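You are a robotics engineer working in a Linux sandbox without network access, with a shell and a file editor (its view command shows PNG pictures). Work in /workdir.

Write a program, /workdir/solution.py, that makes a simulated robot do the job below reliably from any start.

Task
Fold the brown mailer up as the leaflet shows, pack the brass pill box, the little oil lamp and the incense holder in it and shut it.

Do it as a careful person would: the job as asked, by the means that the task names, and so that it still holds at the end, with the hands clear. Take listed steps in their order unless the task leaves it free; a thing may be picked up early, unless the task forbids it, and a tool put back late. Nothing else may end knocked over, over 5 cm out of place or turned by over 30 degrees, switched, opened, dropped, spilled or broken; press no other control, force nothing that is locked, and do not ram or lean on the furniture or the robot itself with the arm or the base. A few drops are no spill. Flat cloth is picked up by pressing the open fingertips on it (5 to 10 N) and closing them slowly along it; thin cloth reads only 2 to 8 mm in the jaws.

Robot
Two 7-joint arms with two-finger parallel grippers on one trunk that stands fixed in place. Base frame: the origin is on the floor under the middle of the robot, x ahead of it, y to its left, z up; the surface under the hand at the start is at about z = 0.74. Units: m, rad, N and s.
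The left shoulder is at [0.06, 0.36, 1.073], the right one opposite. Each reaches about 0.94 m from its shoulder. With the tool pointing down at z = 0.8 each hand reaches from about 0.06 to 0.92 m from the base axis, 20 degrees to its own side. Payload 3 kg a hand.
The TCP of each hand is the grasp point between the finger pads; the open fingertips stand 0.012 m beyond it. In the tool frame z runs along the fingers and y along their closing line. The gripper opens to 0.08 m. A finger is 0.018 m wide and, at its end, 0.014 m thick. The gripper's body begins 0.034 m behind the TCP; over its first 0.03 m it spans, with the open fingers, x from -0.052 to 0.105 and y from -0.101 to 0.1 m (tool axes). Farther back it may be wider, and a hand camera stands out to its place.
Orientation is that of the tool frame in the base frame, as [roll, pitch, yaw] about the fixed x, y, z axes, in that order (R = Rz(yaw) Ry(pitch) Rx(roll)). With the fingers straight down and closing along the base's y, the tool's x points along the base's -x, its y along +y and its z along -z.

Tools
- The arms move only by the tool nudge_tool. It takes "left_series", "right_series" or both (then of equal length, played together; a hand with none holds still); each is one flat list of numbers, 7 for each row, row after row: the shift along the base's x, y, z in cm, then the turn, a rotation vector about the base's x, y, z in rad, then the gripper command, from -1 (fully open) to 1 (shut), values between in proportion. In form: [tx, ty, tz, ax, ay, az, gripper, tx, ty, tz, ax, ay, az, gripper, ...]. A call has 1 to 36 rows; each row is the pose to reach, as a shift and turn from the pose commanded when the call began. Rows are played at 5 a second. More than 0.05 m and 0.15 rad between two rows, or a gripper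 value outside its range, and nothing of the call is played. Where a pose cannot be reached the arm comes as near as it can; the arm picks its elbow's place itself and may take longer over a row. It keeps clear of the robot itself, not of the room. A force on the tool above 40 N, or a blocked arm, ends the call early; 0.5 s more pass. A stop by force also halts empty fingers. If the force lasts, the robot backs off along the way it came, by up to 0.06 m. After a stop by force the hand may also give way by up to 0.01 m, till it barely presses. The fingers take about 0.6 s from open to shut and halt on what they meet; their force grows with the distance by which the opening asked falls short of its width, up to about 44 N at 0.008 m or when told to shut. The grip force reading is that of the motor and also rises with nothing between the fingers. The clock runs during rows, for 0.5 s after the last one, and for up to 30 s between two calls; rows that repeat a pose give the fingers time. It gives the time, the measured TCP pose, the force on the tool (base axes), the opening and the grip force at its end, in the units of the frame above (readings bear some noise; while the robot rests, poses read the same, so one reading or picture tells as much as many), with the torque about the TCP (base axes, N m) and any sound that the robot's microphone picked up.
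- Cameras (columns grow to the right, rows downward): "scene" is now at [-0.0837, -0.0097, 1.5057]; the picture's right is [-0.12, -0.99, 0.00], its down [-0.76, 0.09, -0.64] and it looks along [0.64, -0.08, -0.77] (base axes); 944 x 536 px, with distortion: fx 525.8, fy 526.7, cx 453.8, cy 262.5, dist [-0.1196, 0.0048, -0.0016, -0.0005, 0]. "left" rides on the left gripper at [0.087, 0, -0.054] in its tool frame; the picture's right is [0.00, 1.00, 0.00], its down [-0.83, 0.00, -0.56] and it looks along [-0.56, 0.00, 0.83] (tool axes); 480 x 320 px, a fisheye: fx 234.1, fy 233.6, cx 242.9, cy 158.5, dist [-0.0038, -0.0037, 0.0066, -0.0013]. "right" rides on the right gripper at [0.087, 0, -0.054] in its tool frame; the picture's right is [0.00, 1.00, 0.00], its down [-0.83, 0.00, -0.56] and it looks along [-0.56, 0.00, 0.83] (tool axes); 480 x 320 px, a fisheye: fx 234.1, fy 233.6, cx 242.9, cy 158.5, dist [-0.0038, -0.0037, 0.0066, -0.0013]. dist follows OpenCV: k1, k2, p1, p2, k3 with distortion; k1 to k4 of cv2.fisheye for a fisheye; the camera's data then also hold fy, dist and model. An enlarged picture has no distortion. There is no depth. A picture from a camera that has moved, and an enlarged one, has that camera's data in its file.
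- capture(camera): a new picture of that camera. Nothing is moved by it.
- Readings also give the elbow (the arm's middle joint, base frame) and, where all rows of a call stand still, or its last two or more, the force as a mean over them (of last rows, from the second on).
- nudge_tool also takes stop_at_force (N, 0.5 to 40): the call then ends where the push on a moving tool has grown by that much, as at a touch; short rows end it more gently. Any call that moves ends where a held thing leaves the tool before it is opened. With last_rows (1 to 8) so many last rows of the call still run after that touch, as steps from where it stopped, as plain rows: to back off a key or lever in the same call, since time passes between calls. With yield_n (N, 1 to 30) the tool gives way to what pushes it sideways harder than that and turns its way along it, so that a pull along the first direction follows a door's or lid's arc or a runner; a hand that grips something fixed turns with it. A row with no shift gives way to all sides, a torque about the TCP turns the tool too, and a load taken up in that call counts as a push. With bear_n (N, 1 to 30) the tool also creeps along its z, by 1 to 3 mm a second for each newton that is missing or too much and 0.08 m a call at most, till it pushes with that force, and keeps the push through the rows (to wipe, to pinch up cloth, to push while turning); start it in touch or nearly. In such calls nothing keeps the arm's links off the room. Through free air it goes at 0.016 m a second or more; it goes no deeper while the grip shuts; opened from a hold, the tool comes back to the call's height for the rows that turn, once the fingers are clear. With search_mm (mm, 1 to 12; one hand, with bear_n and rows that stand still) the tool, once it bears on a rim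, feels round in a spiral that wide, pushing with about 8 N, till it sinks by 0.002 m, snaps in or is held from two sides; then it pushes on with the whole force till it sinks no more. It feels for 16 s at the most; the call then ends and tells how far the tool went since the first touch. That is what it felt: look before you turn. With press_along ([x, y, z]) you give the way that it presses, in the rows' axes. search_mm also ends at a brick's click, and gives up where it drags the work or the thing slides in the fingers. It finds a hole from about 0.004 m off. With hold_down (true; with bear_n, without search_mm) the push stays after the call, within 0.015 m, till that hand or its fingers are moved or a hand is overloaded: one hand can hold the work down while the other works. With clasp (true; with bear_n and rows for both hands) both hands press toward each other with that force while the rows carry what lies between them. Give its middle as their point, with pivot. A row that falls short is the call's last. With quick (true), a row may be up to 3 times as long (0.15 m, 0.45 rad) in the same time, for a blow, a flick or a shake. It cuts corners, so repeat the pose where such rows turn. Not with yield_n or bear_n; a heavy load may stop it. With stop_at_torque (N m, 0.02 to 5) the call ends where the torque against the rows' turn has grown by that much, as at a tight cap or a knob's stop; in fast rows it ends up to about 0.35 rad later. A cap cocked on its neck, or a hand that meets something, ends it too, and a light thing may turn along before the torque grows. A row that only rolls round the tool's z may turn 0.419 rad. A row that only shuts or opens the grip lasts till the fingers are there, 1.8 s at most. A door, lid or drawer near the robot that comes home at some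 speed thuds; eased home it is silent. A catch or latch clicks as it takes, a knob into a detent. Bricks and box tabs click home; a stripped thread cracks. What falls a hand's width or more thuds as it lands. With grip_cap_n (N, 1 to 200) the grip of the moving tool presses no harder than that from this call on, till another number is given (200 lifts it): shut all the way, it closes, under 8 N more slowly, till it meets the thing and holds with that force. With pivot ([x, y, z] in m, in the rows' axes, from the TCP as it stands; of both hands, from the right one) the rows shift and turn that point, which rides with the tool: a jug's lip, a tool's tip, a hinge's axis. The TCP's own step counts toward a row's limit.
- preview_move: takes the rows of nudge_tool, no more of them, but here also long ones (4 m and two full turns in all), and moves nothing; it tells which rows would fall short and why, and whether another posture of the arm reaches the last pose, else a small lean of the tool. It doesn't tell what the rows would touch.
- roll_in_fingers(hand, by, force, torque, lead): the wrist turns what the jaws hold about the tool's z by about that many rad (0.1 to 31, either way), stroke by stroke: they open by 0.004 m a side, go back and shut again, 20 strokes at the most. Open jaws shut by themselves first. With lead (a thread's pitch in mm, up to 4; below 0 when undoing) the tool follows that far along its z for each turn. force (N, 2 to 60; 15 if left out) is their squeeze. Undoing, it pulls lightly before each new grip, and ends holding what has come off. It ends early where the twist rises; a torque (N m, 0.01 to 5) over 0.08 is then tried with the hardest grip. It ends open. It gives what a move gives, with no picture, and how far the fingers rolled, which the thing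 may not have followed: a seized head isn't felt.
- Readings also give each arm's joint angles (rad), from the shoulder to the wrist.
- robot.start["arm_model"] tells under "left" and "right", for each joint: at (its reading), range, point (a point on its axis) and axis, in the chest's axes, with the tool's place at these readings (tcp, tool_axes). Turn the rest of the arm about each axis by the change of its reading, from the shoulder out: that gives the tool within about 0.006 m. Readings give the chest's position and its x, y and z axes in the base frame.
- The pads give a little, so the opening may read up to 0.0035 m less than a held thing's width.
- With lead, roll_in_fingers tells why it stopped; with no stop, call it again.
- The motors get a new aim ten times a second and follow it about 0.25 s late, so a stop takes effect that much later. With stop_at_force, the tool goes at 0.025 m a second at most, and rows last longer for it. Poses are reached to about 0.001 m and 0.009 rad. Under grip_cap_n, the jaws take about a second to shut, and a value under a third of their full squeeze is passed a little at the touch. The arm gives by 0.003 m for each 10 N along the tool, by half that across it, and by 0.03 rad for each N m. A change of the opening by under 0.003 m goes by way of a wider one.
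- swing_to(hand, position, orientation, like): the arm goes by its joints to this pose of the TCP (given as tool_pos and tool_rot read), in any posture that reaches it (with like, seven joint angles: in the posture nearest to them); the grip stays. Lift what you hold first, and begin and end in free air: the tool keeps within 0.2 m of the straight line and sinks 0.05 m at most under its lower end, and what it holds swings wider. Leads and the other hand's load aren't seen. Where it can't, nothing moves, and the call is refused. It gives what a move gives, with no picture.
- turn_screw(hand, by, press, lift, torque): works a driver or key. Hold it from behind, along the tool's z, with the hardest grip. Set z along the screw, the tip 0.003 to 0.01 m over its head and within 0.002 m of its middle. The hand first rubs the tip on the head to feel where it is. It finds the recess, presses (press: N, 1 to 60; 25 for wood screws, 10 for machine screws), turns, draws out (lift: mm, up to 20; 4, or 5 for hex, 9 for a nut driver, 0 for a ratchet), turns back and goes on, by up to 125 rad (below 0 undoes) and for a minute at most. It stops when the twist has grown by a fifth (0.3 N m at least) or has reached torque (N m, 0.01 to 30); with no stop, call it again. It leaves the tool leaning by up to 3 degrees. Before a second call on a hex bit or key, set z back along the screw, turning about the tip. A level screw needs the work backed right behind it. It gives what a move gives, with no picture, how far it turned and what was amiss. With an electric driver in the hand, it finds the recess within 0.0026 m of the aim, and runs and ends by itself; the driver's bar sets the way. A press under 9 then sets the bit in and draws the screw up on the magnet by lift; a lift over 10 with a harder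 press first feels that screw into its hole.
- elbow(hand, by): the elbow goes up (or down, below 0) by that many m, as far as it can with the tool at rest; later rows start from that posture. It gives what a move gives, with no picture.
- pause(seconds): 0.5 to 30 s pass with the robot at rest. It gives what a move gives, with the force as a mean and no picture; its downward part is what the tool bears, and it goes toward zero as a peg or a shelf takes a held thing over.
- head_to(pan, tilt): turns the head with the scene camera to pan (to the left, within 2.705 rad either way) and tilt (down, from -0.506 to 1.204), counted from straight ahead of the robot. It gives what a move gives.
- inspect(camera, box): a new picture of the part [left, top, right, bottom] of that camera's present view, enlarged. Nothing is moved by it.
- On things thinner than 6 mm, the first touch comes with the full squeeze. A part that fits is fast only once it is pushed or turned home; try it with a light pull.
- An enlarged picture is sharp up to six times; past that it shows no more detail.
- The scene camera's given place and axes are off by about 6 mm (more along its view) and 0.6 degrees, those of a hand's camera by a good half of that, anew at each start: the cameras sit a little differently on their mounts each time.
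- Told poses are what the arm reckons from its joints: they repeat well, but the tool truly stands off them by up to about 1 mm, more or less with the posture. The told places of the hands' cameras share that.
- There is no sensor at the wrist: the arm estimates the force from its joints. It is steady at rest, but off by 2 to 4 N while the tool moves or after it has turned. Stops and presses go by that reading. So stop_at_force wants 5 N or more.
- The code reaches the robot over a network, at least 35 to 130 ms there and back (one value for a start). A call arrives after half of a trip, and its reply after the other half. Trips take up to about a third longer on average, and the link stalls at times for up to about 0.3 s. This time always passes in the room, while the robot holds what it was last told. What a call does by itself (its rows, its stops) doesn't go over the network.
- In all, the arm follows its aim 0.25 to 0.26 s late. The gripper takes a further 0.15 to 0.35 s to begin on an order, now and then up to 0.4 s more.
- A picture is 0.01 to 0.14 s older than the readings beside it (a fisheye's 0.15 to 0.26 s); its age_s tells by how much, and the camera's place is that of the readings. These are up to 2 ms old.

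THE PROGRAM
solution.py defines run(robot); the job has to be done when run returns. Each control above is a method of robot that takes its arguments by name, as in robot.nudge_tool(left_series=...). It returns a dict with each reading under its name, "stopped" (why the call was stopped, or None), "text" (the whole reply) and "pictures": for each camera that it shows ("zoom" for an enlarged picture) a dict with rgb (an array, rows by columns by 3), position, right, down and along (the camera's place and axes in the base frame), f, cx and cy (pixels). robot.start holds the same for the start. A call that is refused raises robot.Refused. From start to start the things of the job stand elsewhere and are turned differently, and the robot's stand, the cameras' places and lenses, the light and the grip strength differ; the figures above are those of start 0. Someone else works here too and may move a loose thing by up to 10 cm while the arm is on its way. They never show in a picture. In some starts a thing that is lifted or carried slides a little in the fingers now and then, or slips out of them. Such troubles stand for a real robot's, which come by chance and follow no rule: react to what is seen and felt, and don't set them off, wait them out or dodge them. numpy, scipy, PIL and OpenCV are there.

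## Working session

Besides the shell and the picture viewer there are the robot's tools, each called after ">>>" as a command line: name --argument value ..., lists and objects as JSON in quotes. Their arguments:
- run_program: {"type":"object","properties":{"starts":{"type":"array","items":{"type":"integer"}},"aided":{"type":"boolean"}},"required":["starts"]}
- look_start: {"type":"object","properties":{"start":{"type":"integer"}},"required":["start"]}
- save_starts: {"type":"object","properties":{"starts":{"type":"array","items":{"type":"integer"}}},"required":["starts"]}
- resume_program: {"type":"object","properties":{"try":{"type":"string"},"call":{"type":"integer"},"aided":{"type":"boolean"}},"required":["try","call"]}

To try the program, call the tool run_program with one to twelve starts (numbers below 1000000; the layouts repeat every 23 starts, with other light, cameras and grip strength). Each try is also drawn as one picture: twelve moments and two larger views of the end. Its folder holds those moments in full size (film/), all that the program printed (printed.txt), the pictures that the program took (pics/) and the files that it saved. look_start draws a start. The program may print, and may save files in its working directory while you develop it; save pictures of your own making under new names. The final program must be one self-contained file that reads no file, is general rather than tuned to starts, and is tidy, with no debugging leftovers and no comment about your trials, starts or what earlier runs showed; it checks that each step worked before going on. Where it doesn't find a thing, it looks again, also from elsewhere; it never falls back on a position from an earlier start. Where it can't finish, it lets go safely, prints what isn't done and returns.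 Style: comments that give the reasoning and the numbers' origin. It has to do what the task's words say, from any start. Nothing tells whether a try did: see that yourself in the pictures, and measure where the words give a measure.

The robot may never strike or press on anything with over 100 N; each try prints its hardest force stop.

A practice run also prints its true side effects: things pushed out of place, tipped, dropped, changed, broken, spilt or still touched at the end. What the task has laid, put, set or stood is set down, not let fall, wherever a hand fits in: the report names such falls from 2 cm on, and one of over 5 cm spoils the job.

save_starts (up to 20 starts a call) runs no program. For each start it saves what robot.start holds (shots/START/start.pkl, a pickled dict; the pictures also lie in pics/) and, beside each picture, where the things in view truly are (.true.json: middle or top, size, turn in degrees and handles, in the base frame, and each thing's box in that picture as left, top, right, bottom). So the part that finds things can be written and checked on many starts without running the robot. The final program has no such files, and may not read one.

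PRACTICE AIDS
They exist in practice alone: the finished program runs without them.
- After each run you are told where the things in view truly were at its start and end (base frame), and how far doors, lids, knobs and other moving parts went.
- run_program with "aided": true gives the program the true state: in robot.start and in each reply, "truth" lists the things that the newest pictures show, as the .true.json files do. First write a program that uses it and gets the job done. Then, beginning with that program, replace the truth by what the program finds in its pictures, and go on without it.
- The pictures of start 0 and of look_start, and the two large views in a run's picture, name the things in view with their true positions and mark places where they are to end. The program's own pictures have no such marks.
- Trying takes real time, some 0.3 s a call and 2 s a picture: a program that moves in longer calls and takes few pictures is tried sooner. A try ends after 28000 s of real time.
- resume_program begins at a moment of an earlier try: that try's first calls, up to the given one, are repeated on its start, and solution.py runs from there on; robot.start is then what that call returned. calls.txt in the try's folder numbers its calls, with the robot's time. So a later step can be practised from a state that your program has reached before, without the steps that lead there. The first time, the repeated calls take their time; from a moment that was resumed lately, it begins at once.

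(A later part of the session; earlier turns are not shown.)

```bash
cd /workdir && sed -n 1,420p solution.py
```

```text
"""Fold a roll-end mailer from its flat blank, pack three brass things in it and shut it.

The mailer is modelled as flat panels on creases. Its silhouette, matched against the green table,
tells where it lies and how far each panel is folded; all moves are made in the mailer's own frame.
Lengths are in m. Angles are in degrees, except for the robot's joints and head.
"""
import re
from contextlib import suppress
from functools import partial

import cv2
import numpy as np
from scipy.ndimage import map_coordinates
from scipy.optimize import least_squares
from scipy.spatial.transform import Rotation

LEFT, RIGHT = 1, -1                      # a side is the sign of y (or v) on that side
HAND = {LEFT: "left", RIGHT: "right"}
UP = np.array([0.0, 0.0, 1.0])
TABLE = 0.74                             # height of the table top
OPEN, SHUT = 0.08, 0.0                   # gripper openings
TIP = 0.012                              # the fingertips stand this far beyond the TCP
FINGER_WIDTH, FINGER_THICK = 0.018, 0.0135
HAND_CAMERA = np.array([0.087, 0, -0.054])   # in the tool frame
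PILL_BOX, LAMP, HOLDER = "pill box", "oil lamp", "incense holder"


class Failed(Exception):
    """A step did not work and cannot be repeated."""


class Stopped(Failed):
    """A move ended early or missed what it was after."""


def turn(axis, degrees):
    """Rotation matrix about axis 'u', 'v' or 'z' (the first, second, third axis)."""
    return Rotation.from_rotvec(np.eye(3)["uvz".index(axis)] * np.radians(degrees)).as_matrix()


def upright(heading):
    """Tool axes with the fingers straight down and the hand camera toward this heading."""
    return turn("z", heading) @ np.diag([1.0, -1.0, -1.0])


def aim(side, heading, back=0, out=0):
    """Tool axes for the hand of this side. The heading of its camera counts from straight ahead
    (0) over the hand's own side (90) to the robot (180); the wrist leans by back degrees away
    from the robot and by out degrees to its own side."""
    return turn("u", -side * out) @ turn("v", back) @ upright(side * heading)


def tip_corners(R, width):
    """The outer corners of both fingertips, from the TCP."""
    half = width / 2 + FINGER_THICK
    return np.array([[x * FINGER_WIDTH / 2, y * half, TIP] for x in (-1, 1) for y in (-1, 1)]) @ R.T


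def standing(R, width, u, v, z):
    """TCP at which the lowest edge of the fingertips is at (u, v, z)."""
    corners = tip_corners(R, width)
    lowest = corners[corners[:, 2] < corners[:, 2].min() + 1e-4].mean(0)
    return np.array([u, v, z]) - lowest


class Frame:
    """A frame that lies on the table: u runs away from the robot, v to its left."""

    def __init__(self, x=0.0, y=0.0, yaw=0.0):
        self.x, self.y, self.yaw = float(x), float(y), float(yaw)
        self.origin, self.axes = np.array([x, y, TABLE]), turn("z", yaw)

    def to_base(self, points):
        return self.origin + np.asarray(points, float) @ self.axes.T

    def from_base(self, points):
        return (np.asarray(points, float) - self.origin) @ self.axes

    def toward(self, other, share):
        return Frame(*(a + share * (b - a) for a, b in ((self.x, other.x), (self.y, other.y), (self.yaw, other.yaw))))

    def near(self, other, distance, degrees):
        return np.linalg.norm(self.origin - other.origin) < distance and abs(self.yaw - other.yaw) < degrees


STAY = (None, None, None)                # a way point is (TCP, tool axes, opening); None keeps


class Arms:
    """Plays way points as rows of nudge_tool and keeps track of what was commanded."""

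    def __init__(self, robot):
        self.robot, self.reading = robot, robot.start
        self.goal = {}
        self.pressing = set()            # sides whose hand bears on the work
        for side in HAND:
            self.resync(side, self.width(side))

    def position(self, side):
        return np.array(self.reading[HAND[side] + "_tool_pos"])

    def axes(self, side):
        return Rotation.from_euler("xyz", self.reading[HAND[side] + "_tool_rot"]).as_matrix()

    def width(self, side):
        return self.reading[HAND[side] + "_gripper_width"]

    def force(self, side):
        name = HAND[side]
        return np.array(self.reading.get(name + "_mean force", self.reading[name + "_contact_force"]))

    def resync(self, side, width):
        self.goal[side] = (self.position(side), self.axes(side), width)

    @staticmethod
    def split(side, R):
        """Tool axes as a lean (rotation vector) and a heading. The heading is unwrapped so that
        turning from one to another never passes the stop of the last joint."""
        axis = np.cross(-UP, R[:, 2])
        lean = axis / max(np.linalg.norm(axis), 1e-9) * np.arccos(np.clip(-R[2, 2], -1, 1))
        x = Rotation.from_rotvec(-lean).apply(R[:, 0])
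        return lean, side * ((side * np.degrees(np.arctan2(x[1], x[0])) + 60) % 360 - 60)

    def rows(self, paths, step):
        """Cut the way points of one or both hands into equally many short rows."""
        now = {side: self.goal[side] for side in paths}
        rows = {side: [] for side in paths}
        for i in range(max(map(len, paths.values()))):
            legs, count = {}, 1
            for side, path in paths.items():
                point = path[min(i, len(path) - 1)]
                end = tuple(old if new is None else new for old, new in zip(now[side], point))
                a, b = ((p, *self.split(side, R), w) for p, R, w in (now[side], end))
                angle = np.linalg.norm(b[1] - a[1]) + np.radians(abs(b[2] - a[2]))
                # nudge_tool allows 0.15 rad a row
                count = max(count, int(np.ceil(max(np.linalg.norm(b[0] - a[0]) / step, angle / 0.14))))
                legs[side], now[side] = (a, b), end
            for side, (a, b) in legs.items():
                for t in np.arange(1, count + 1) / count:
                    p, lean, heading, w = (x + t * (y - x) for x, y in zip(a, b))
                    rows[side].append((p, Rotation.from_rotvec(lean).as_matrix() @ upright(heading), w))
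        return rows

    def play(self, paths, step=0.035, **options):
        """Move along {side: way points} in the base frame."""
        # A hand that gets no rows slowly lets its push fade, so one that presses always gets some.
        paths = {**{side: [STAY] for side in self.pressing}, **paths}
        rows = self.rows(paths, step)
        for first in range(0, len(next(iter(rows.values()))), 36):
            series = {}
            for side, all_rows in rows.items():
                p0, R0, _ = self.goal[side]
                series[HAND[side] + "_series"] = [
                    float(number) for p, R, w in all_rows[first:first + 36]
                    for number in (*(p - p0) * 100, *Rotation.from_matrix(R @ R0.T).as_rotvec(),
                                   np.clip(1 - 2 * w / OPEN, -1, 1))]
            self.reading = self.robot.nudge_tool(**series, **options)
            why = self.reading["stopped"] or "out of reach" in self.reading["text"] and "a pose is out of reach"
            last = re.match(r"stopped in row (\d+)", why or "")
            for side, all_rows in rows.items():
                self.goal[side] = all_rows[first:first + (int(last[1]) if last else 36)][-1]
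                if why:
                    self.resync(side, self.goal[side][2])
            if why:
                raise Stopped(why)


# The mailer, measured in pictures and by touch. Its frame has the origin on the table under the
# middle of the floor; u runs from the front wall to the lid.
CARD = 0.003
HALF_DEPTH, HALF_WIDTH, WALL = 0.0565, 0.0983, 0.063
EAR_HINGE, EAR_EDGE, PANEL_EDGE = 0.095, 0.148, 0.23
LID_HINGE, FLAP_HINGE, WING_HINGE, WING_EDGE = 0.1192, 0.229, 0.088, 0.142


def rectangle(u0, u1, v0, v1):
    return [(u0, v0), (u1, v0), (u1, v1), (u0, v1)]


def blank_panels():
    """{panel: (the panel it hangs on, a point of its crease, the crease's direction, outline)}"""
    panels = {
        "floor": (None, (0, 0), (0, 0), rectangle(-HALF_DEPTH, HALF_DEPTH, -HALF_WIDTH, HALF_WIDTH)),
        "front wall": ("floor", (-HALF_DEPTH, 0), (0, 1), rectangle(-HALF_DEPTH - WALL, -HALF_DEPTH, -EAR_HINGE, EAR_HINGE)),
        "back wall": ("floor", (HALF_DEPTH, 0), (0, -1), rectangle(HALF_DEPTH, LID_HINGE, -EAR_HINGE, EAR_HINGE)),
        "lid": ("back wall", (LID_HINGE, 0), (0, -1), rectangle(LID_HINGE, FLAP_HINGE, -WING_HINGE, WING_HINGE)),
        "flap": ("lid", (FLAP_HINGE, 0), (0, -1), [(FLAP_HINGE, -0.083), (0.273, -0.083), (0.287, -0.068),
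                                                   (0.287, 0.068), (0.273, 0.083), (FLAP_HINGE, 0.083)])}
    ear = [(0.06, EAR_HINGE), (0.06, EAR_EDGE), (0.102, EAR_EDGE), (0.116, 0.125), (0.117, EAR_HINGE)]
    inner = [(-0.0545, 0.1681), (0.0545, 0.1681), (0.051, PANEL_EDGE), (-0.051, PANEL_EDGE)]
    wing = [(0.122, WING_HINGE), (0.125, 0.101), (0.135, 0.116), (0.15, 0.13), (0.17, WING_EDGE),
            (0.205, WING_EDGE), (0.224, WING_HINGE)]
    for side, hand in HAND.items():
        for name, parent, outline in (
                ("front ear", "front wall", [(-u, v) for u, v in ear]), ("back ear", "back wall", ear),
                ("wing", "lid", wing), ("side wall", "floor", rectangle(-0.058, 0.058, HALF_WIDTH, 0.1614)),
                ("wall top", hand + " side wall", rectangle(-0.055, 0.055, 0.1614, 0.1681)),
                ("inner wall", hand + " wall top", inner)):
            panels[hand + " " + name] = (parent, (0, side * outline[0][1]), (side, 0), [(u, side * v) for u, v in outline])
    return panels


PANELS = blank_panels()


def placements(folds):
    """{panel: (rotation, shift)} from the flat blank to the mailer with these folds (degrees)."""
    placed = {None: (np.eye(3), np.zeros(3))}
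    for name, (parent, point, direction, _) in PANELS.items():
        bend = Rotation.from_rotvec(np.array([*direction, 0]) * np.radians(folds.get(name, 0))).as_matrix()
        crease, (R, shift) = np.array([*point, CARD / 2]), placed[parent]
        placed[name] = R @ bend, shift + R @ (crease - bend @ crease)
    return placed


def project(picture, points):
    """Pixels of points of the base frame, by OpenCV's lens models."""
    axes = np.array([picture["right"], picture["down"], picture["along"]])
    x, y, z = np.moveaxis((points - picture["position"]) @ axes.T, -1, 0)
    k, r = picture["dist"], np.hypot(x, y) + 1e-9
    angle = np.arctan2(r, z)
    if picture["model"] == "fisheye":
        scale = angle * np.polyval([*k[::-1], 1], angle ** 2) / r
        x, y = x * scale, y * scale
    else:
        x, y, r2 = x / z, y / z, (r / z) ** 2
        scale = np.polyval([k[4], k[1], k[0], 1], r2)
        x, y = (x * scale + 2 * k[2] * x * y + k[3] * (r2 + 2 * x * x),
                y * scale + 2 * k[3] * x * y + k[2] * (r2 + 2 * y * y))
    pixels = np.stack([picture["f"] * x + picture["cx"], picture["fy"] * y + picture["cy"]], -1)
    # Beyond about 1 rad from the axis the polynomials no longer describe the lenses.
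    return np.where(angle[..., None] < 1.0, pixels, -10).astype(np.float32)


class Plan:
    """A picture redrawn as a map of a level plane, with x along its columns and y along its rows.
    Whatever stands above the plane lies on the map like a shadow cast from the camera."""

    def __init__(self, picture, low, high, pixel, height=0.0):
        self.low, self.pixel, self.z = np.array(low, float), pixel, TABLE + height
        self.camera = np.array(picture["position"])
        self.grid = np.stack(np.meshgrid(*(np.arange(a, b, pixel) for a, b in zip(low, high))), -1)
        pixels = project(picture, np.dstack([self.grid, np.full(self.grid.shape[:2], self.z)]))
        rgb = cv2.GaussianBlur(picture["rgb"].astype(np.float32), (0, 0), 0.6)
        red, green, blue = np.moveaxis(cv2.remap(rgb, pixels, None, cv2.INTER_LINEAR), -1, 0)
        # Shares of the brightness do not change in shadow. Green leads by about 0.08 on the table,
        # by 0 on the white arms and by -0.07 on card and brass; a colour cast shifts all alike.
        total = red + green + blue + 20
        lead = np.minimum(green - red, green - blue) / total
        level = np.median(lead[lead > 0.035]) if (lead > 0.035).any() else 0.08
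        self.brown = np.clip(np.maximum((level - lead) / 0.15, (total - 600) / 100), 0, 1).astype(np.float32)   # glare too
        self.table, self.red = self.brown < 0.3, red
        self.blue = (blue - np.maximum(red, green)) / total > 0.06

    def pixels(self, xy):
        return (np.asarray(xy) - self.low) / self.pixel

    def sample(self, image, xy):
        at = self.pixels(xy)
        return map_coordinates(image.astype(np.float32), [at[..., 1], at[..., 0]], order=1)

    def drop(self, image, xy, step):
        """How much the image falls from xy - step to xy + step."""
        return self.sample(image, xy - step) - self.sample(image, xy + step)

    def shadow(self, points):
        rays = points - self.camera
        return self.camera[:2] + rays[..., :2] * (self.z - self.camera[2]) / rays[..., 2:]

    def lifted(self, xy, height):
        """Where a point at this height above the table is whose shadow lies at xy."""
        return self.camera[:2] + (xy - self.camera[:2]) * (self.camera[2] - TABLE - height) / (self.camera[2] - self.z)

    def fill(self, outlines):
        mask = np.zeros(self.table.shape, np.uint8)
        for outline in outlines:
            cv2.fillPoly(mask, [np.round(self.pixels(outline) * 16).astype(np.int32)], 1, shift=4)
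        return mask > 0

    def distance(self, mask):
        """Every pixel's distance from the mask."""
        return cv2.distanceTransform((~mask).astype(np.uint8), cv2.DIST_L2, 5) * self.pixel

    def blobs(self, mask, thinnest):
        """The connected parts of the mask that are at least this thick."""
        core = self.distance(~mask) > thinnest / 2
        count, labels = cv2.connectedComponents((self.distance(core) <= thinnest / 2).astype(np.uint8))
        return [labels == i for i in range(1, count)]

    def faces(self, frame, folds):
        """The shadows of both faces of every panel: {(panel, face): outline}."""
        placed, faces = placements(folds), {}
        for name, (*_, outline) in PANELS.items():
            R, shift = placed[name]
            for z in (0, CARD):
                faces[name, z] = self.shadow(frame.to_base(np.array([(*p, z) for p in outline]) @ R.T + shift))
        return faces

    def silhouette(self, frame, folds):
        return self.fill(self.faces(frame, folds).values())

    def table_top(self):
        """The outline of the table: the hull of all large green areas."""
        green = [self.grid[blob] for blob in self.blobs(self.table, 0.04)]
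        return cv2.convexHull(np.vstack(green).astype(np.float32))[:, 0] if green else None

    def front_edge(self):
        """The table's front edge as (x at y = 0, slope); the card that hangs over it is an outlier."""
        green = np.any(self.blobs(self.table, 0.01), axis=0)
        rows = np.flatnonzero(green.any(1) & (abs(self.grid[:, 0, 1]) < 0.45))
        x, y = self.grid[rows, green[rows].argmax(1)].T
        return least_squares(lambda q: q[0] + q[1] * y - x + self.pixel / 2, [np.percentile(x, 30), 0],
                             loss="cauchy", f_scale=0.002).x

    def evidence(self, ground):
        """On the ground 1 for card and -1 for bare table; 0 for all else."""
        return (ground * np.where(self.table, -1, self.brown > 0.7)).astype(np.float32)

    def best_folds(self, ground, frame, folds, names):
        """The folds with those named set, in turn, to the angles whose silhouette fits best.
        Where the silhouette can't tell angles apart, the given one stands."""
        evidence = self.evidence(ground)
        for name in names:
            given = folds.get(name, 0)
            tries = [{**folds, name: angle} for angle in (given, *range(-12, 97, 6))]
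            folds = max(tries, key=lambda f: evidence[self.silhouette(frame, f)].sum() - abs(f[name] - given))
        return folds

    def search(self, ground, frame, folds, turns, reach):
        """The frame within reach, and turned by one of these angles, whose silhouette fits best."""
        margin, best = int(reach / self.pixel), (-np.inf, frame)
        evidence = np.pad(self.evidence(ground), margin)
        for angle in turns:
            mask = self.silhouette(Frame(frame.x, frame.y, frame.yaw + angle), folds).astype(np.uint8)
            left, top, width, height = cv2.boundingRect(mask)
            window = evidence[top:top + height + 2 * margin, left:left + width + 2 * margin]
            scores = cv2.matchTemplate(window, mask[top:top + height, left:left + width].astype(np.float32), cv2.TM_CCORR)
            _, score, _, at = cv2.minMaxLoc(scores)
            if score > best[0]:
                best = score, Frame(*(frame.origin[:2] + (np.array(at) - margin) * self.pixel), frame.yaw + angle)
        return best[1]

    def fit(self, frame, folds, free=()):
        """Refine the frame and the free folds, so that the silhouette lies on the steps from card
        to table. Returns both and the share of the silhouette's rim that lies on such a step."""
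        def model(q):
            return Frame(*q[:3]), {**folds, **dict(zip(free, q[3:]))}

        def rim(q):
            """Ten points on each edge of each face, and their edges' directions."""
            corners = list(self.faces(*model(q)).values())
            start, edge = np.vstack(corners), np.vstack([np.roll(c, -1, 0) - c for c in corners])
            return (start[:, None] + np.linspace(0.08, 0.92, 10)[:, None] * edge[:, None]).reshape(-1, 2), edge.repeat(10, 0)
        guess = q = np.array([frame.x, frame.y, frame.yaw, *(folds.get(name, 0) for name in free)])
        for reach in (0.02, 0.012, 0.006):
            points, edges = rim(q)
            length = np.linalg.norm(edges, axis=1) + 1e-9
            normals = edges[:, ::-1] * [1, -1] / length[:, None]
            inside = self.silhouette(*model(q))
            ahead, behind = (self.sample(inside, points + s * 1.5 * self.pixel * normals) > 0.5 for s in (1, -1))
            on_rim = np.flatnonzero(ahead != behind)
            outward = (normals * np.where(behind, 1, -1)[:, None])[on_rim]
            offsets = np.arange(-reach, reach, 0.0005)
            lines = points[on_rim, None] + offsets[:, None] * outward[:, None]
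            drop = self.drop(self.brown, lines, 0.004 * outward[:, None])      # an edge is blurred over some 8 mm
            by_peak = abs(offsets - offsets[drop.argmax(1), None]) < 0.004
            peak = np.maximum(drop - 0.8 * drop.max(1, keepdims=True), 0) * by_peak + 1e-9
            steps = points[on_rim] + ((peak @ offsets) / peak.sum(1))[:, None] * outward
            found = drop.max(1) > 0.45

            def misses(q):
                return ((rim(q)[0][on_rim] - steps) * outward).sum(1)
            # Long edges count for more. A weak pull toward the guess settles what no edge shows.
            weights = found * np.sqrt(length[on_rim] / 0.1)
            scale = np.array([0.001, 0.001, 0.5] + [1] * len(free))
            q = least_squares(lambda q: np.r_[weights * misses(q), 2e-5 * (q - guess) / scale], q,
                              loss="cauchy", f_scale=reach / 6, x_scale=scale).x
            q[3:] = np.clip(q[3:], guess[3:] - 12, guess[3:] + 12)
        return (*model(q), np.average(found & (abs(misses(q)) < 0.004), weights=length[on_rim]))

    def clutter(self, ground, card):
        """The large things on the ground, apart from the card, with a margin."""
        large = self.blobs(ground & ~self.table & (self.distance(card) > 0.02), 0.07)
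        return self.distance(np.any(large + [np.zeros_like(card)], axis=0)) < 0.02

    def things(self, ground, card):
        """Middles of the small brass things on the ground, apart from the card."""
        places = []
        for blob in self.blobs(ground & ~self.table & (self.distance(card) > 0.006), 0.012):
            # A thing covers some 15 to 25 square cm, or less where the card hides it.
            if 0.0005 < blob.sum() * self.pixel ** 2 < 0.004 and np.mean(self.brown[blob] > 0.7) > 0.3:
                places.append(self.lifted(self.grid[blob].mean(0), 0.013))
        return places

    def identify(self, xy):
        """From a close view: (which thing is near xy, its middle, the heading of its spout or None).
        The pill box has a blue ring 19 mm up, the lamp's rim is 21 mm up and the holder's base 9."""
        ring = self.grid[self.blue & (np.linalg.norm(self.grid - xy, axis=-1) < 0.035)]
        if len(ring) * self.pixel ** 2 > 0.00015:
            return PILL_BOX, self.lifted(np.array(cv2.minEnclosingCircle(ring.astype(np.float32))[0]), 0.019), None
        # The walls of the other two look green, so what is not green is the rim seen from above.
        # Glare spreads beyond it, so the rim is taken where the red falls most steeply.
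        angles, radii = np.radians(np.arange(0, 360, 5)), np.arange(0.012, 0.04, 0.00025)
        rays = np.c_[np.cos(angles), np.sin(angles)]
        for _ in range(2):
            lines = xy + radii[:, None] * rays[:, None]
            outside = self.sample(self.brown, lines) < 0.35
            ends = outside.any(1)
            if ends.mean() < 0.6:
                return None
            drop = self.drop(self.red, lines, 0.001 * rays[:, None])
            drop *= abs(radii - radii[outside.argmax(1), None] + 0.002) < 0.005
            rim = (xy + radii[drop.argmax(1), None] * rays)[ends]
            circle = least_squares(lambda q: np.linalg.norm(rim - q[:2], axis=1) - q[2], [*xy, 0.02],
                                   loss="cauchy", f_scale=0.0005)
            xy = circle.x[:2]
        bulge = np.maximum(circle.fun - 0.002, 0)
        if np.count_nonzero(bulge) >= 4 and circle.x[2] > 0.0205:      # the lamp's radius is 22 mm, the holder's 19
            spout = bulge @ (rim - xy)
            return LAMP, self.lifted(xy, 0.021), np.degrees(np.arctan2(spout[1], spout[0]))
```

>>> run_program --starts '[83,70,81,85,71,72,73,75]'

```text
start 83: the program ran to its end; ended at 785 s after 285 calls; force stops 0; side effects: none; picture: runs/061_start83/film.png
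truly, at the start (base frame, m): brown mailer middle [0.55, -0.094, 0.741], turned -91.0 degrees; brass pill box middle [0.497, 0.211, 0.751], turned 107.0 degrees; brown mailer inside top [0.554, -0.094, 0.743], turned -91.0 degrees; little oil lamp middle [0.605, -0.428, 0.75], turned -88.0 degrees; incense holder middle [0.764, -0.279, 0.751], turned 145.0 degrees; brown mailer right front ear middle [0.461, -0.213, 0.741], turned to -0.0 degrees (shut 90.0, open 0.0); brown mailer right inner wall middle [0.546, -0.293, 0.741], turned to 0.0 degrees (shut 90.0, open 0.0); brown mailer right wall top middle [0.547, -0.259, 0.741], turned to 0.0 degrees (shut 90.0, open 0.0); brown mailer right outer wall middle [0.547, -0.224, 0.741], turned to -0.0 degrees (shut 90.0, open 0.0); brown mailer left front ear middle [0.465, 0.027, 0.741], turned to -0.0 degrees (shut 90.0, open 0.0); brown mailer left wall top middle [0.553, 0.07, 0.741], turned to 0.0 degrees (shut 90.0, open 0.0); brown mailer left outer wall middle [0.552, 0.036, 0.741], turned to -0.0 degrees (shut 90.0, open 0.0); brown mailer left inner wall middle [0.553, 0.105, 0.741], turned to 0.0 degrees (shut 90.0, open 0.0); brown mailer right back ear middle [0.634, -0.216, 0.741], turned to 0.0 degrees (shut 90.0, open 0.0); brown mailer front wall middle [0.462, -0.093, 0.741], turned to -0.0 degrees (shut 90.0, open 0.0); brown mailer left back ear middle [0.638, 0.024, 0.741], turned to 0.0 degrees (shut 90.0, open 0.0)
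truly, at the end (base frame, m): 
truly, parts that move: brown mailer right front ear turns from 90 (shut) to 0 (open) degrees: -0 at the start, -25.6 to 140.8 on the way, 89.5 at the end; brown mailer right inner wall turns from 90 (shut) to 0 (open) degrees: 0 at the start, 0 to 111.5 on the way, 90.4 at the end; brown mailer right wall top turns from 90 (shut) to 0 (open) degrees: 0 at the start, 0 to 99.1 on the way, 89 at the end; brown mailer right outer wall turns from 90 (shut) to 0 (open) degrees: -0 at the start, -0 to 90.4 on the way, 89.6 at the end; brown mailer left front ear turns from 90 (shut) to 0 (open) degrees: -0 at the start, -25.6 to 138.9 on the way, 89.5 at the end; brown mailer left wall top turns from 90 (shut) to 0 (open) degrees: 0 at the start, -0.4 to 99.1 on the way, 88 at the end; brown mailer left outer wall turns from 90 (shut) to 0 (open) degrees: -0 at the start, -0 to 90.4 on the way, 89.6 at the end; brown mailer left inner wall turns from 90 (shut) to 0 (open) degrees: 0 at the start, 0 to 118.7 on the way, 91.4 at the end
The mailer is folded, packed and shut.

start 70: the program ran to its end; ended at 756 s after 271 calls; force stops 0; side effects: none; picture: runs/061_start70/film.png
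truly, at the start (base frame, m): brown mailer middle [0.517, -0.133, 0.741], turned -103.0 degrees; brass pill box middle [0.74, 0.131, 0.751], turned -74.0 degrees; brown mailer inside top [0.521, -0.134, 0.743], turned -103.0 degrees; little oil lamp middle [0.628, -0.457, 0.75], turned -168.0 degrees; incense holder middle [0.757, -0.34, 0.751], turned -7.0 degrees; brown mailer left front ear middle [0.459, 0.003, 0.741], turned to -0.0 degrees (shut 90.0, open 0.0); brown mailer left wall top middle [0.553, 0.028, 0.741], turned to 0.0 degrees (shut 90.0, open 0.0); brown mailer left inner wall middle [0.561, 0.061, 0.741], turned to 0.0 degrees (shut 90.0, open 0.0); brown mailer left outer wall middle [0.546, -0.007, 0.741], turned to -0.0 degrees (shut 90.0, open 0.0); brown mailer left back ear middle [0.628, -0.035, 0.741], turned to 0.0 degrees (shut 90.0, open 0.0); brown mailer front wall middle [0.432, -0.114, 0.741], turned to 0.0 degrees (shut 90.0, open 0.0); brown mailer right inner wall middle [0.473, -0.328, 0.741], turned to 0.0 degrees (shut 90.0, open 0.0); brown mailer right wall top middle [0.481, -0.294, 0.741], turned to 0.0 degrees (shut 90.0, open 0.0); brown mailer right outer wall middle [0.489, -0.26, 0.741], turned to -0.0 degrees (shut 90.0, open 0.0); brown mailer right front ear middle [0.406, -0.231, 0.741], turned to -0.0 degrees (shut 90.0, open 0.0); brown mailer back wall middle [0.603, -0.153, 0.741], turned to -0.0 degrees (shut 90.0, open 0.0)
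truly, at the end (base frame, m): lantern column middle [0.612, -0.88, 0.8], turned -90.0 degrees
truly, parts that move: brown mailer left front ear turns from 90 (shut) to 0 (open) degrees: -0 at the start, -26 to 139.5 on the way, 89.5 at the end; brown mailer left wall top turns from 90 (shut) to 0 (open) degrees: 0 at the start, -0.5 to 99.3 on the way, 88 at the end; brown mailer left inner wall turns from 90 (shut) to 0 (open) degrees: 0 at the start, 0 to 118.8 on the way, 91.4 at the end; brown mailer left outer wall turns from 90 (shut) to 0 (open) degrees: -0 at the start, -0 to 90.4 on the way, 89.6 at the end; brown mailer left back ear turns from 90 (shut) to 0 (open) degrees: 0 at the start, -1.7 to 128.5 on the way, 89.5 at the end; brown mailer front wall turns from 90 (shut) to 0 (open) degrees: 0 at the start, 0 to 145.8 on the way, 89.1 at the end; brown mailer right inner wall turns from 90 (shut) to 0 (open) degrees: 0 at the start, 0 to 111.4 on the way, 90.2 at the end; brown mailer right wall top turns from 90 (shut) to 0 (open) degrees: 0 at the start, 0 to 99.4 on the way, 89.1 at the end
The mailer is folded, packed and shut.

start 81: the program ran to its end; ended at 758 s after 264 calls; force stops 0; side effects: none; picture: runs/061_start81/film.png
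truly, at the start (base frame, m): brown mailer middle [0.57, -0.115, 0.741], turned -98.0 degrees; brass pill box middle [0.578, 0.217, 0.751], turned -30.0 degrees; brown mailer inside top [0.574, -0.115, 0.743], turned -98.0 degrees; little oil lamp middle [0.693, -0.393, 0.75], turned -100.0 degrees; incense holder middle [0.606, -0.416, 0.751], turned 167.0 degrees; brown mailer left front ear middle [0.5, 0.016, 0.741], turned to -0.0 degrees (shut 90.0, open 0.0); brown mailer left wall top middle [0.592, 0.049, 0.741], turned to 0.0 degrees (shut 90.0, open 0.0); brown mailer left outer wall middle [0.588, 0.014, 0.741], turned to -0.0 degrees (shut 90.0, open 0.0); brown mailer left inner wall middle [0.597, 0.083, 0.741], turned to 0.0 degrees (shut 90.0, open 0.0); brown mailer right inner wall middle [0.542, -0.312, 0.741], turned to 0.0 degrees (shut 90.0, open 0.0); brown mailer right front ear middle [0.467, -0.222, 0.741], turned to -0.0 degrees (shut 90.0, open 0.0); brown mailer right wall top middle [0.547, -0.278, 0.741], turned to 0.0 degrees (shut 90.0, open 0.0); brown mailer front wall middle [0.483, -0.103, 0.741], turned to 0.0 degrees (shut 90.0, open 0.0); brown mailer right outer wall middle [0.552, -0.243, 0.741], turned to -0.0 degrees (shut 90.0, open 0.0); brown mailer left back ear middle [0.672, -0.008, 0.741], turned to 0.0 degrees (shut 90.0, open 0.0); brown mailer right back ear middle [0.639, -0.245, 0.741], turned to 0.0 degrees (shut 90.0, open 0.0)
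truly, at the end (base frame, m): 
truly, parts that move: brown mailer left front ear turns from 90 (shut) to 0 (open) degrees: -0 at the start, -26.6 to 139.8 on the way, 89.5 at the end; brown mailer left wall top turns from 90 (shut) to 0 (open) degrees: 0 at the start, -0.5 to 99.3 on the way, 85.5 at the end; brown mailer left outer wall turns from 90 (shut) to 0 (open) degrees: -0 at the start, -0 to 90.4 on the way, 89.6 at the end; brown mailer left inner wall turns from 90 (shut) to 0 (open) degrees: 0 at the start, 0 to 116 on the way, 93.8 at the end; brown mailer right inner wall turns from 90 (shut) to 0 (open) degrees: 0 at the start, 0 to 110.8 on the way, 94.2 at the end; brown mailer right front ear turns from 90 (shut) to 0 (open) degrees: -0 at the start, -26.6 to 137.4 on the way, 89.5 at the end; brown mailer right wall top turns from 90 (shut) to 0 (open) degrees: 0 at the start, -0.1 to 99.3 on the way, 85.1 at the end; brown mailer front wall turns from 90 (shut) to 0 (open) degrees: 0 at the start, 0 to 146 on the way, 89.1 at the end
The mailer is folded, packed and shut.

start 85: the program ran to its end; ended at 802 s after 298 calls; force stops 0; side effects: none; picture: runs/061_start85/film.png
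truly, at the start (base frame, m): brown mailer middle [0.555, -0.063, 0.741], turned -87.0 degrees; brass pill box middle [0.644, 0.236, 0.751], turned -134.0 degrees; brown mailer inside top [0.559, -0.063, 0.743], turned -87.0 degrees; little oil lamp middle [0.58, -0.348, 0.75], turned -93.0 degrees; incense holder middle [0.726, -0.265, 0.751], turned 34.0 degrees; brown mailer right inner wall middle [0.565, -0.262, 0.741], turned to 0.0 degrees (shut 90.0, open 0.0); brown mailer left inner wall middle [0.546, 0.136, 0.741], turned to 0.0 degrees (shut 90.0, open 0.0); brown mailer left wall top middle [0.548, 0.102, 0.741], turned to 0.0 degrees (shut 90.0, open 0.0); brown mailer right wall top middle [0.563, -0.228, 0.741], turned to 0.0 degrees (shut 90.0, open 0.0); brown mailer left outer wall middle [0.549, 0.067, 0.741], turned to -0.0 degrees (shut 90.0, open 0.0); brown mailer left front ear middle [0.463, 0.053, 0.741], turned to -0.0 degrees (shut 90.0, open 0.0); brown mailer right outer wall middle [0.562, -0.193, 0.741], turned to -0.0 degrees (shut 90.0, open 0.0); brown mailer left back ear middle [0.636, 0.061, 0.741], turned to 0.0 degrees (shut 90.0, open 0.0); brown mailer right front ear middle [0.475, -0.187, 0.741], turned to -0.0 degrees (shut 90.0, open 0.0); brown mailer right back ear middle [0.648, -0.179, 0.741], turned to 0.0 degrees (shut 90.0, open 0.0); brown mailer front wall middle [0.468, -0.067, 0.741], turned to -0.0 degrees (shut 90.0, open 0.0)
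truly, at the end (base frame, m): lantern column middle [0.662, -0.78, 0.8], turned -90.0 degrees; lantern column middle [0.662, -0.83, 0.8], turned -90.0 degrees
truly, parts that move: brown mailer right inner wall turns from 90 (shut) to 0 (open) degrees: 0 at the start, 0 to 110.2 on the way, 92 at the end; brown mailer left inner wall turns from 90 (shut) to 0 (open) degrees: 0 at the start, 0 to 110.2 on the way, 91.2 at the end; brown mailer left wall top turns from 90 (shut) to 0 (open) degrees: 0 at the start, -0.5 to 99.1 on the way, 88.1 at the end; brown mailer right wall top turns from 90 (shut) to 0 (open) degrees: 0 at the start, -0.1 to 99.2 on the way, 87.4 at the end; brown mailer left outer wall turns from 90 (shut) to 0 (open) degrees: -0 at the start, -0 to 90.4 on the way, 89.6 at the end; brown mailer left front ear turns from 90 (shut) to 0 (open) degrees: -0 at the start, -24.7 to 140.5 on the way, 89.5 at the end; brown mailer right outer wall turns from 90 (shut) to 0 (open) degrees: -0 at the start, -0 to 90.4 on the way, 89.6 at the end; brown mailer left back ear turns from 90 (shut) to 0 (open) degrees: 0 at the start, -1.5 to 128.8 on the way, 89.5 at the end
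The mailer is folded, packed and shut.

start 71: the program ran to its end; ended at 967 s after 364 calls; force stops 2, the hardest at 44 N; side effects: none; picture: runs/061_start71/film.png
truly, at the start (base frame, m): brown mailer middle [0.559, 0.051, 0.741], turned -92.0 degrees; brass pill box middle [0.521, 0.329, 0.751], turned 59.0 degrees; brown mailer inside top [0.563, 0.051, 0.743], turned -92.0 degrees; little oil lamp middle [0.717, -0.14, 0.75], turned -138.0 degrees; incense holder middle [0.607, -0.264, 0.751], turned -165.0 degrees; brown mailer right inner wall middle [0.553, -0.148, 0.741], turned to 0.0 degrees (shut 90.0, open 0.0); brown mailer right wall top middle [0.554, -0.114, 0.741], turned to 0.0 degrees (shut 90.0, open 0.0); brown mailer right front ear middle [0.469, -0.066, 0.741], turned to -0.0 degrees (shut 90.0, open 0.0); brown mailer right outer wall middle [0.555, -0.079, 0.741], turned to -0.0 degrees (shut 90.0, open 0.0); brown mailer left inner wall middle [0.564, 0.25, 0.741], turned to 0.0 degrees (shut 90.0, open 0.0); brown mailer left wall top middle [0.563, 0.216, 0.741], turned to 0.0 degrees (shut 90.0, open 0.0); brown mailer left outer wall middle [0.562, 0.181, 0.741], turned to -0.0 degrees (shut 90.0, open 0.0); brown mailer right back ear middle [0.642, -0.071, 0.741], turned to 0.0 degrees (shut 90.0, open 0.0); brown mailer left front ear middle [0.475, 0.174, 0.741], turned to -0.0 degrees (shut 90.0, open 0.0); brown mailer left back ear middle [0.649, 0.169, 0.741], turned to 0.0 degrees (shut 90.0, open 0.0); brown mailer front wall middle [0.471, 0.054, 0.741], turned to 0.0 degrees (shut 90.0, open 0.0)
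truly, at the end (base frame, m): lantern column middle [0.612, -0.73, 0.8], turned -90.0 degrees; lantern column middle [0.612, -0.78, 0.8], turned -90.0 degrees; lantern column middle [0.612, -0.83, 0.8], turned -90.0 degrees; pierced brass panel middle [0.748, -0.753, 0.799], turned -30.0 degrees; lantern column middle [0.612, -0.88, 0.8], turned -90.0 degrees; column board middle [0.612, -0.855, 0.754], turned -90.0 degrees; brown mailer left wall top middle [0.457, 0.105, 0.805], turned to 88.4 degrees (shut 90.0, open 0.0); brown mailer left outer wall middle [0.457, 0.108, 0.773], turned to 89.6 degrees (shut 90.0, open 0.0)
truly, parts that move: brown mailer right inner wall turns from 90 (shut) to 0 (open) degrees: 0 at the start, 0 to 110.8 on the way, 91 at the end; brown mailer right wall top turns from 90 (shut) to 0 (open) degrees: 0 at the start, 0 to 99.2 on the way, 88.4 at the end; brown mailer right front ear turns from 90 (shut) to 0 (open) degrees: -0 at the start, -24 to 140.2 on the way, 89.5 at the end; brown mailer right outer wall turns from 90 (shut) to 0 (open) degrees: -0 at the start, -0 to 90.4 on the way, 89.6 at the end; brown mailer left inner wall turns from 90 (shut) to 0 (open) degrees: 0 at the start, 0 to 117.7 on the way, 91 at the end; brown mailer left wall top turns from 90 (shut) to 0 (open) degrees: 0 at the start, -0.5 to 98 on the way, 88.4 at the end; brown mailer left outer wall turns from 90 (shut) to 0 (open) degrees: -0 at the start, -0 to 90.4 on the way, 89.6 at the end; brown mailer right back ear turns from 90 (shut) to 0 (open) degrees: 0 at the start, -1.3 to 130.2 on the way, 89.5 at the end
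trying again: the fingers missed the pill box
trying again: stopped in row 10 (left hand): the force on the tool passed its limit at 43 N (the readings are from after the stop); the commanded pose is now the measured one
trying again: stopped in row 10 (left hand): the force on the tool passed its limit at 44 N (the readings are from after the stop); the commanded pose is now the measured one
Gave up: the card springs back or is missed - not done: shutting the lid

start 72: the program ran to its end; ended at 788 s after 293 calls; force stops 0; side effects: none; picture: runs/061_start72/film.png
truly, at the start (base frame, m): brown mailer middle [0.561, -0.122, 0.741], turned -70.0 degrees; brass pill box middle [0.594, 0.328, 0.751], turned -45.0 degrees; brown mailer inside top [0.564, -0.121, 0.743], turned -70.0 degrees; little oil lamp middle [0.72, -0.328, 0.75], turned 99.0 degrees; incense holder middle [0.565, -0.364, 0.751], turned -134.0 degrees; brown mailer right front ear middle [0.521, -0.265, 0.741], turned to -0.0 degrees (shut 90.0, open 0.0); brown mailer left inner wall middle [0.492, 0.064, 0.741], turned to 0.0 degrees (shut 90.0, open 0.0); brown mailer left back ear middle [0.6, 0.02, 0.741], turned to 0.0 degrees (shut 90.0, open 0.0); brown mailer left wall top middle [0.503, 0.032, 0.741], turned to 0.0 degrees (shut 90.0, open 0.0); brown mailer right inner wall middle [0.63, -0.309, 0.741], turned to 0.0 degrees (shut 90.0, open 0.0); brown mailer right wall top middle [0.618, -0.277, 0.741], turned to 0.0 degrees (shut 90.0, open 0.0); brown mailer left lid wing middle [0.686, 0.042, 0.741], turned to 0.0 degrees (shut 90.0, open 0.0); brown mailer left outer wall middle [0.516, 0.0, 0.741], turned to -0.0 degrees (shut 90.0, open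 0.0); brown mailer right outer wall middle [0.606, -0.244, 0.741], turned to -0.0 degrees (shut 90.0, open 0.0); brown mailer front wall middle [0.478, -0.153, 0.741], turned to 0.0 degrees (shut 90.0, open 0.0); brown mailer left front ear middle [0.438, -0.04, 0.741], turned to -0.0 degrees (shut 90.0, open 0.0)
truly, at the end (base frame, m): 
truly, parts that move: brown mailer right front ear turns from 90 (shut) to 0 (open) degrees: -0 at the start, -25.7 to 140.1 on the way, 89.5 at the end; brown mailer left inner wall turns from 90 (shut) to 0 (open) degrees: 0 at the start, 0 to 119 on the way, 91.3 at the end; brown mailer left back ear turns from 90 (shut) to 0 (open) degrees: 0 at the start, -1.4 to 128.4 on the way, 89.5 at the end; brown mailer left wall top turns from 90 (shut) to 0 (open) degrees: 0 at the start, -0.5 to 99.3 on the way, 88 at the end; brown mailer right inner wall turns from 90 (shut) to 0 (open) degrees: 0 at the start, 0 to 111.8 on the way, 96 at the end; brown mailer right wall top turns from 90 (shut) to 0 (open) degrees: 0 at the start, 0 to 99.1 on the way, 83.3 at the end; brown mailer left lid wing turns from 90 (shut) to 0 (open) degrees: 0 at the start, 0 to 155.6 on the way, 91.9 at the end; brown mailer left outer wall turns from 90 (shut) to 0 (open) degrees: -0 at the start, -0 to 90.4 on the way, 89.6 at the end
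The mailer is folded, packed and shut.

start 73: the program ran to its end; ended at 792 s after 284 calls; force stops 0; side effects: none; picture: runs/061_start73/film.png
truly, at the start (base frame, m): brown mailer middle [0.561, 0.033, 0.741], turned -77.0 degrees; brass pill box middle [0.477, 0.372, 0.751], turned 30.0 degrees; brown mailer inside top [0.565, 0.034, 0.743], turned -77.0 degrees; little oil lamp middle [0.476, -0.382, 0.75], turned -171.0 degrees; incense holder middle [0.552, -0.402, 0.751], turned -13.0 degrees; brown mailer left outer wall middle [0.532, 0.16, 0.741], turned to -0.0 degrees (shut 90.0, open 0.0); brown mailer left wall top middle [0.524, 0.194, 0.741], turned to 0.0 degrees (shut 90.0, open 0.0); brown mailer left front ear middle [0.45, 0.131, 0.741], turned to -0.0 degrees (shut 90.0, open 0.0); brown mailer left inner wall middle [0.517, 0.227, 0.741], turned to 0.0 degrees (shut 90.0, open 0.0); brown mailer left back ear middle [0.619, 0.169, 0.741], turned to 0.0 degrees (shut 90.0, open 0.0); brown mailer front wall middle [0.475, 0.013, 0.741], turned to 0.0 degrees (shut 90.0, open 0.0); brown mailer right inner wall middle [0.605, -0.161, 0.741], turned to 0.0 degrees (shut 90.0, open 0.0); brown mailer back wall middle [0.647, 0.052, 0.741], turned to -0.0 degrees (shut 90.0, open 0.0); brown mailer right wall top middle [0.597, -0.128, 0.741], turned to 0.0 degrees (shut 90.0, open 0.0); brown mailer left lid wing middle [0.707, 0.179, 0.741], turned to 0.0 degrees (shut 90.0, open 0.0); brown mailer right outer wall middle [0.59, -0.094, 0.741], turned to -0.0 degrees (shut 90.0, open 0.0)
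truly, at the end (base frame, m): lantern column middle [0.612, -0.83, 0.8], turned -90.0 degrees; lantern column middle [0.612, -0.88, 0.8], turned -90.0 degrees; brown mailer left wall top middle [0.488, 0.102, 0.805], turned to 88.1 degrees (shut 90.0, open 0.0)
truly, parts that move: brown mailer left outer wall turns from 90 (shut) to 0 (open) degrees: -0 at the start, -0 to 90.4 on the way, 89.6 at the end; brown mailer left wall top turns from 90 (shut) to 0 (open) degrees: 0 at the start, -0.5 to 98.8 on the way, 88.1 at the end; brown mailer left front ear turns from 90 (shut) to 0 (open) degrees: -0 at the start, -27.8 to 138.1 on the way, 89.5 at the end; brown mailer left inner wall turns from 90 (shut) to 0 (open) degrees: 0 at the start, 0 to 111.1 on the way, 91.2 at the end; brown mailer left back ear turns from 90 (shut) to 0 (open) degrees: 0 at the start, -1.6 to 127.2 on the way, 89.5 at the end; brown mailer front wall turns from 90 (shut) to 0 (open) degrees: 0 at the start, 0 to 146.4 on the way, 89.1 at the end; brown mailer right inner wall turns from 90 (shut) to 0 (open) degrees: 0 at the start, -0.1 to 108.6 on the way, 90 at the end; brown mailer back wall turns from 90 (shut) to 0 (open) degrees: -0 at the start, -0 to 94.2 on the way, 91.2 at the end
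The mailer is folded, packed and shut.

start 75: the program ran to its end; ended at 807 s after 292 calls; force stops 0; side effects: none; picture: runs/061_start75/film.png
truly, at the start (base frame, m): brown mailer middle [0.553, -0.176, 0.741], turned -94.0 degrees; brass pill box middle [0.574, 0.16, 0.751], turned 135.0 degrees; brown mailer inside top [0.557, -0.176, 0.743], turned -94.0 degrees; little oil lamp middle [0.762, -0.383, 0.75], turned 9.0 degrees; incense holder middle [0.615, -0.424, 0.751], turned 95.0 degrees; brown mailer left front ear middle [0.476, -0.05, 0.741], turned to -0.0 degrees (shut 90.0, open 0.0); brown mailer right inner wall middle [0.537, -0.375, 0.741], turned to 0.0 degrees (shut 90.0, open 0.0); brown mailer right wall top middle [0.54, -0.34, 0.741], turned to 0.0 degrees (shut 90.0, open 0.0); brown mailer left wall top middle [0.566, -0.012, 0.741], turned to 0.0 degrees (shut 90.0, open 0.0); brown mailer left inner wall middle [0.568, 0.022, 0.741], turned to 0.0 degrees (shut 90.0, open 0.0); brown mailer left outer wall middle [0.563, -0.046, 0.741], turned to -0.0 degrees (shut 90.0, open 0.0); brown mailer right front ear middle [0.457, -0.289, 0.741], turned to -0.0 degrees (shut 90.0, open 0.0); brown mailer right outer wall middle [0.543, -0.306, 0.741], turned to -0.0 degrees (shut 90.0, open 0.0); brown mailer front wall middle [0.465, -0.169, 0.741], turned to 0.0 degrees (shut 90.0, open 0.0); brown mailer left back ear middle [0.648, -0.063, 0.741], turned to 0.0 degrees (shut 90.0, open 0.0); brown mailer right back ear middle [0.63, -0.302, 0.741], turned to 0.0 degrees (shut 90.0, open 0.0)
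truly, at the end (base frame, m): brown mailer left wall top middle [0.485, 0.105, 0.805], turned to 88.2 degrees (shut 90.0, open 0.0)
truly, parts that move: brown mailer left front ear turns from 90 (shut) to 0 (open) degrees: -0 at the start, -27.9 to 139.5 on the way, 89.5 at the end; brown mailer right inner wall turns from 90 (shut) to 0 (open) degrees: 0 at the start, 0 to 111.8 on the way, 90.5 at the end; brown mailer right wall top turns from 90 (shut) to 0 (open) degrees: 0 at the start, 0 to 98.3 on the way, 88.9 at the end; brown mailer left wall top turns from 90 (shut) to 0 (open) degrees: 0 at the start, -0.5 to 98.9 on the way, 88.2 at the end; brown mailer left inner wall turns from 90 (shut) to 0 (open) degrees: 0 at the start, 0 to 119.1 on the way, 91.1 at the end; brown mailer left outer wall turns from 90 (shut) to 0 (open) degrees: -0 at the start, -0 to 90.4 on the way, 89.6 at the end; brown mailer right front ear turns from 90 (shut) to 0 (open) degrees: -0 at the start, -27.9 to 140.3 on the way, 89.5 at the end; brown mailer right outer wall turns from 90 (shut) to 0 (open) degrees: -0 at the start, -0 to 90.4 on the way, 89.6 at the end
trying again: stopped in row 2 (right hand): the held thing left the tool; the commanded pose is now the measured one
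The mailer is folded, packed and shut.
```

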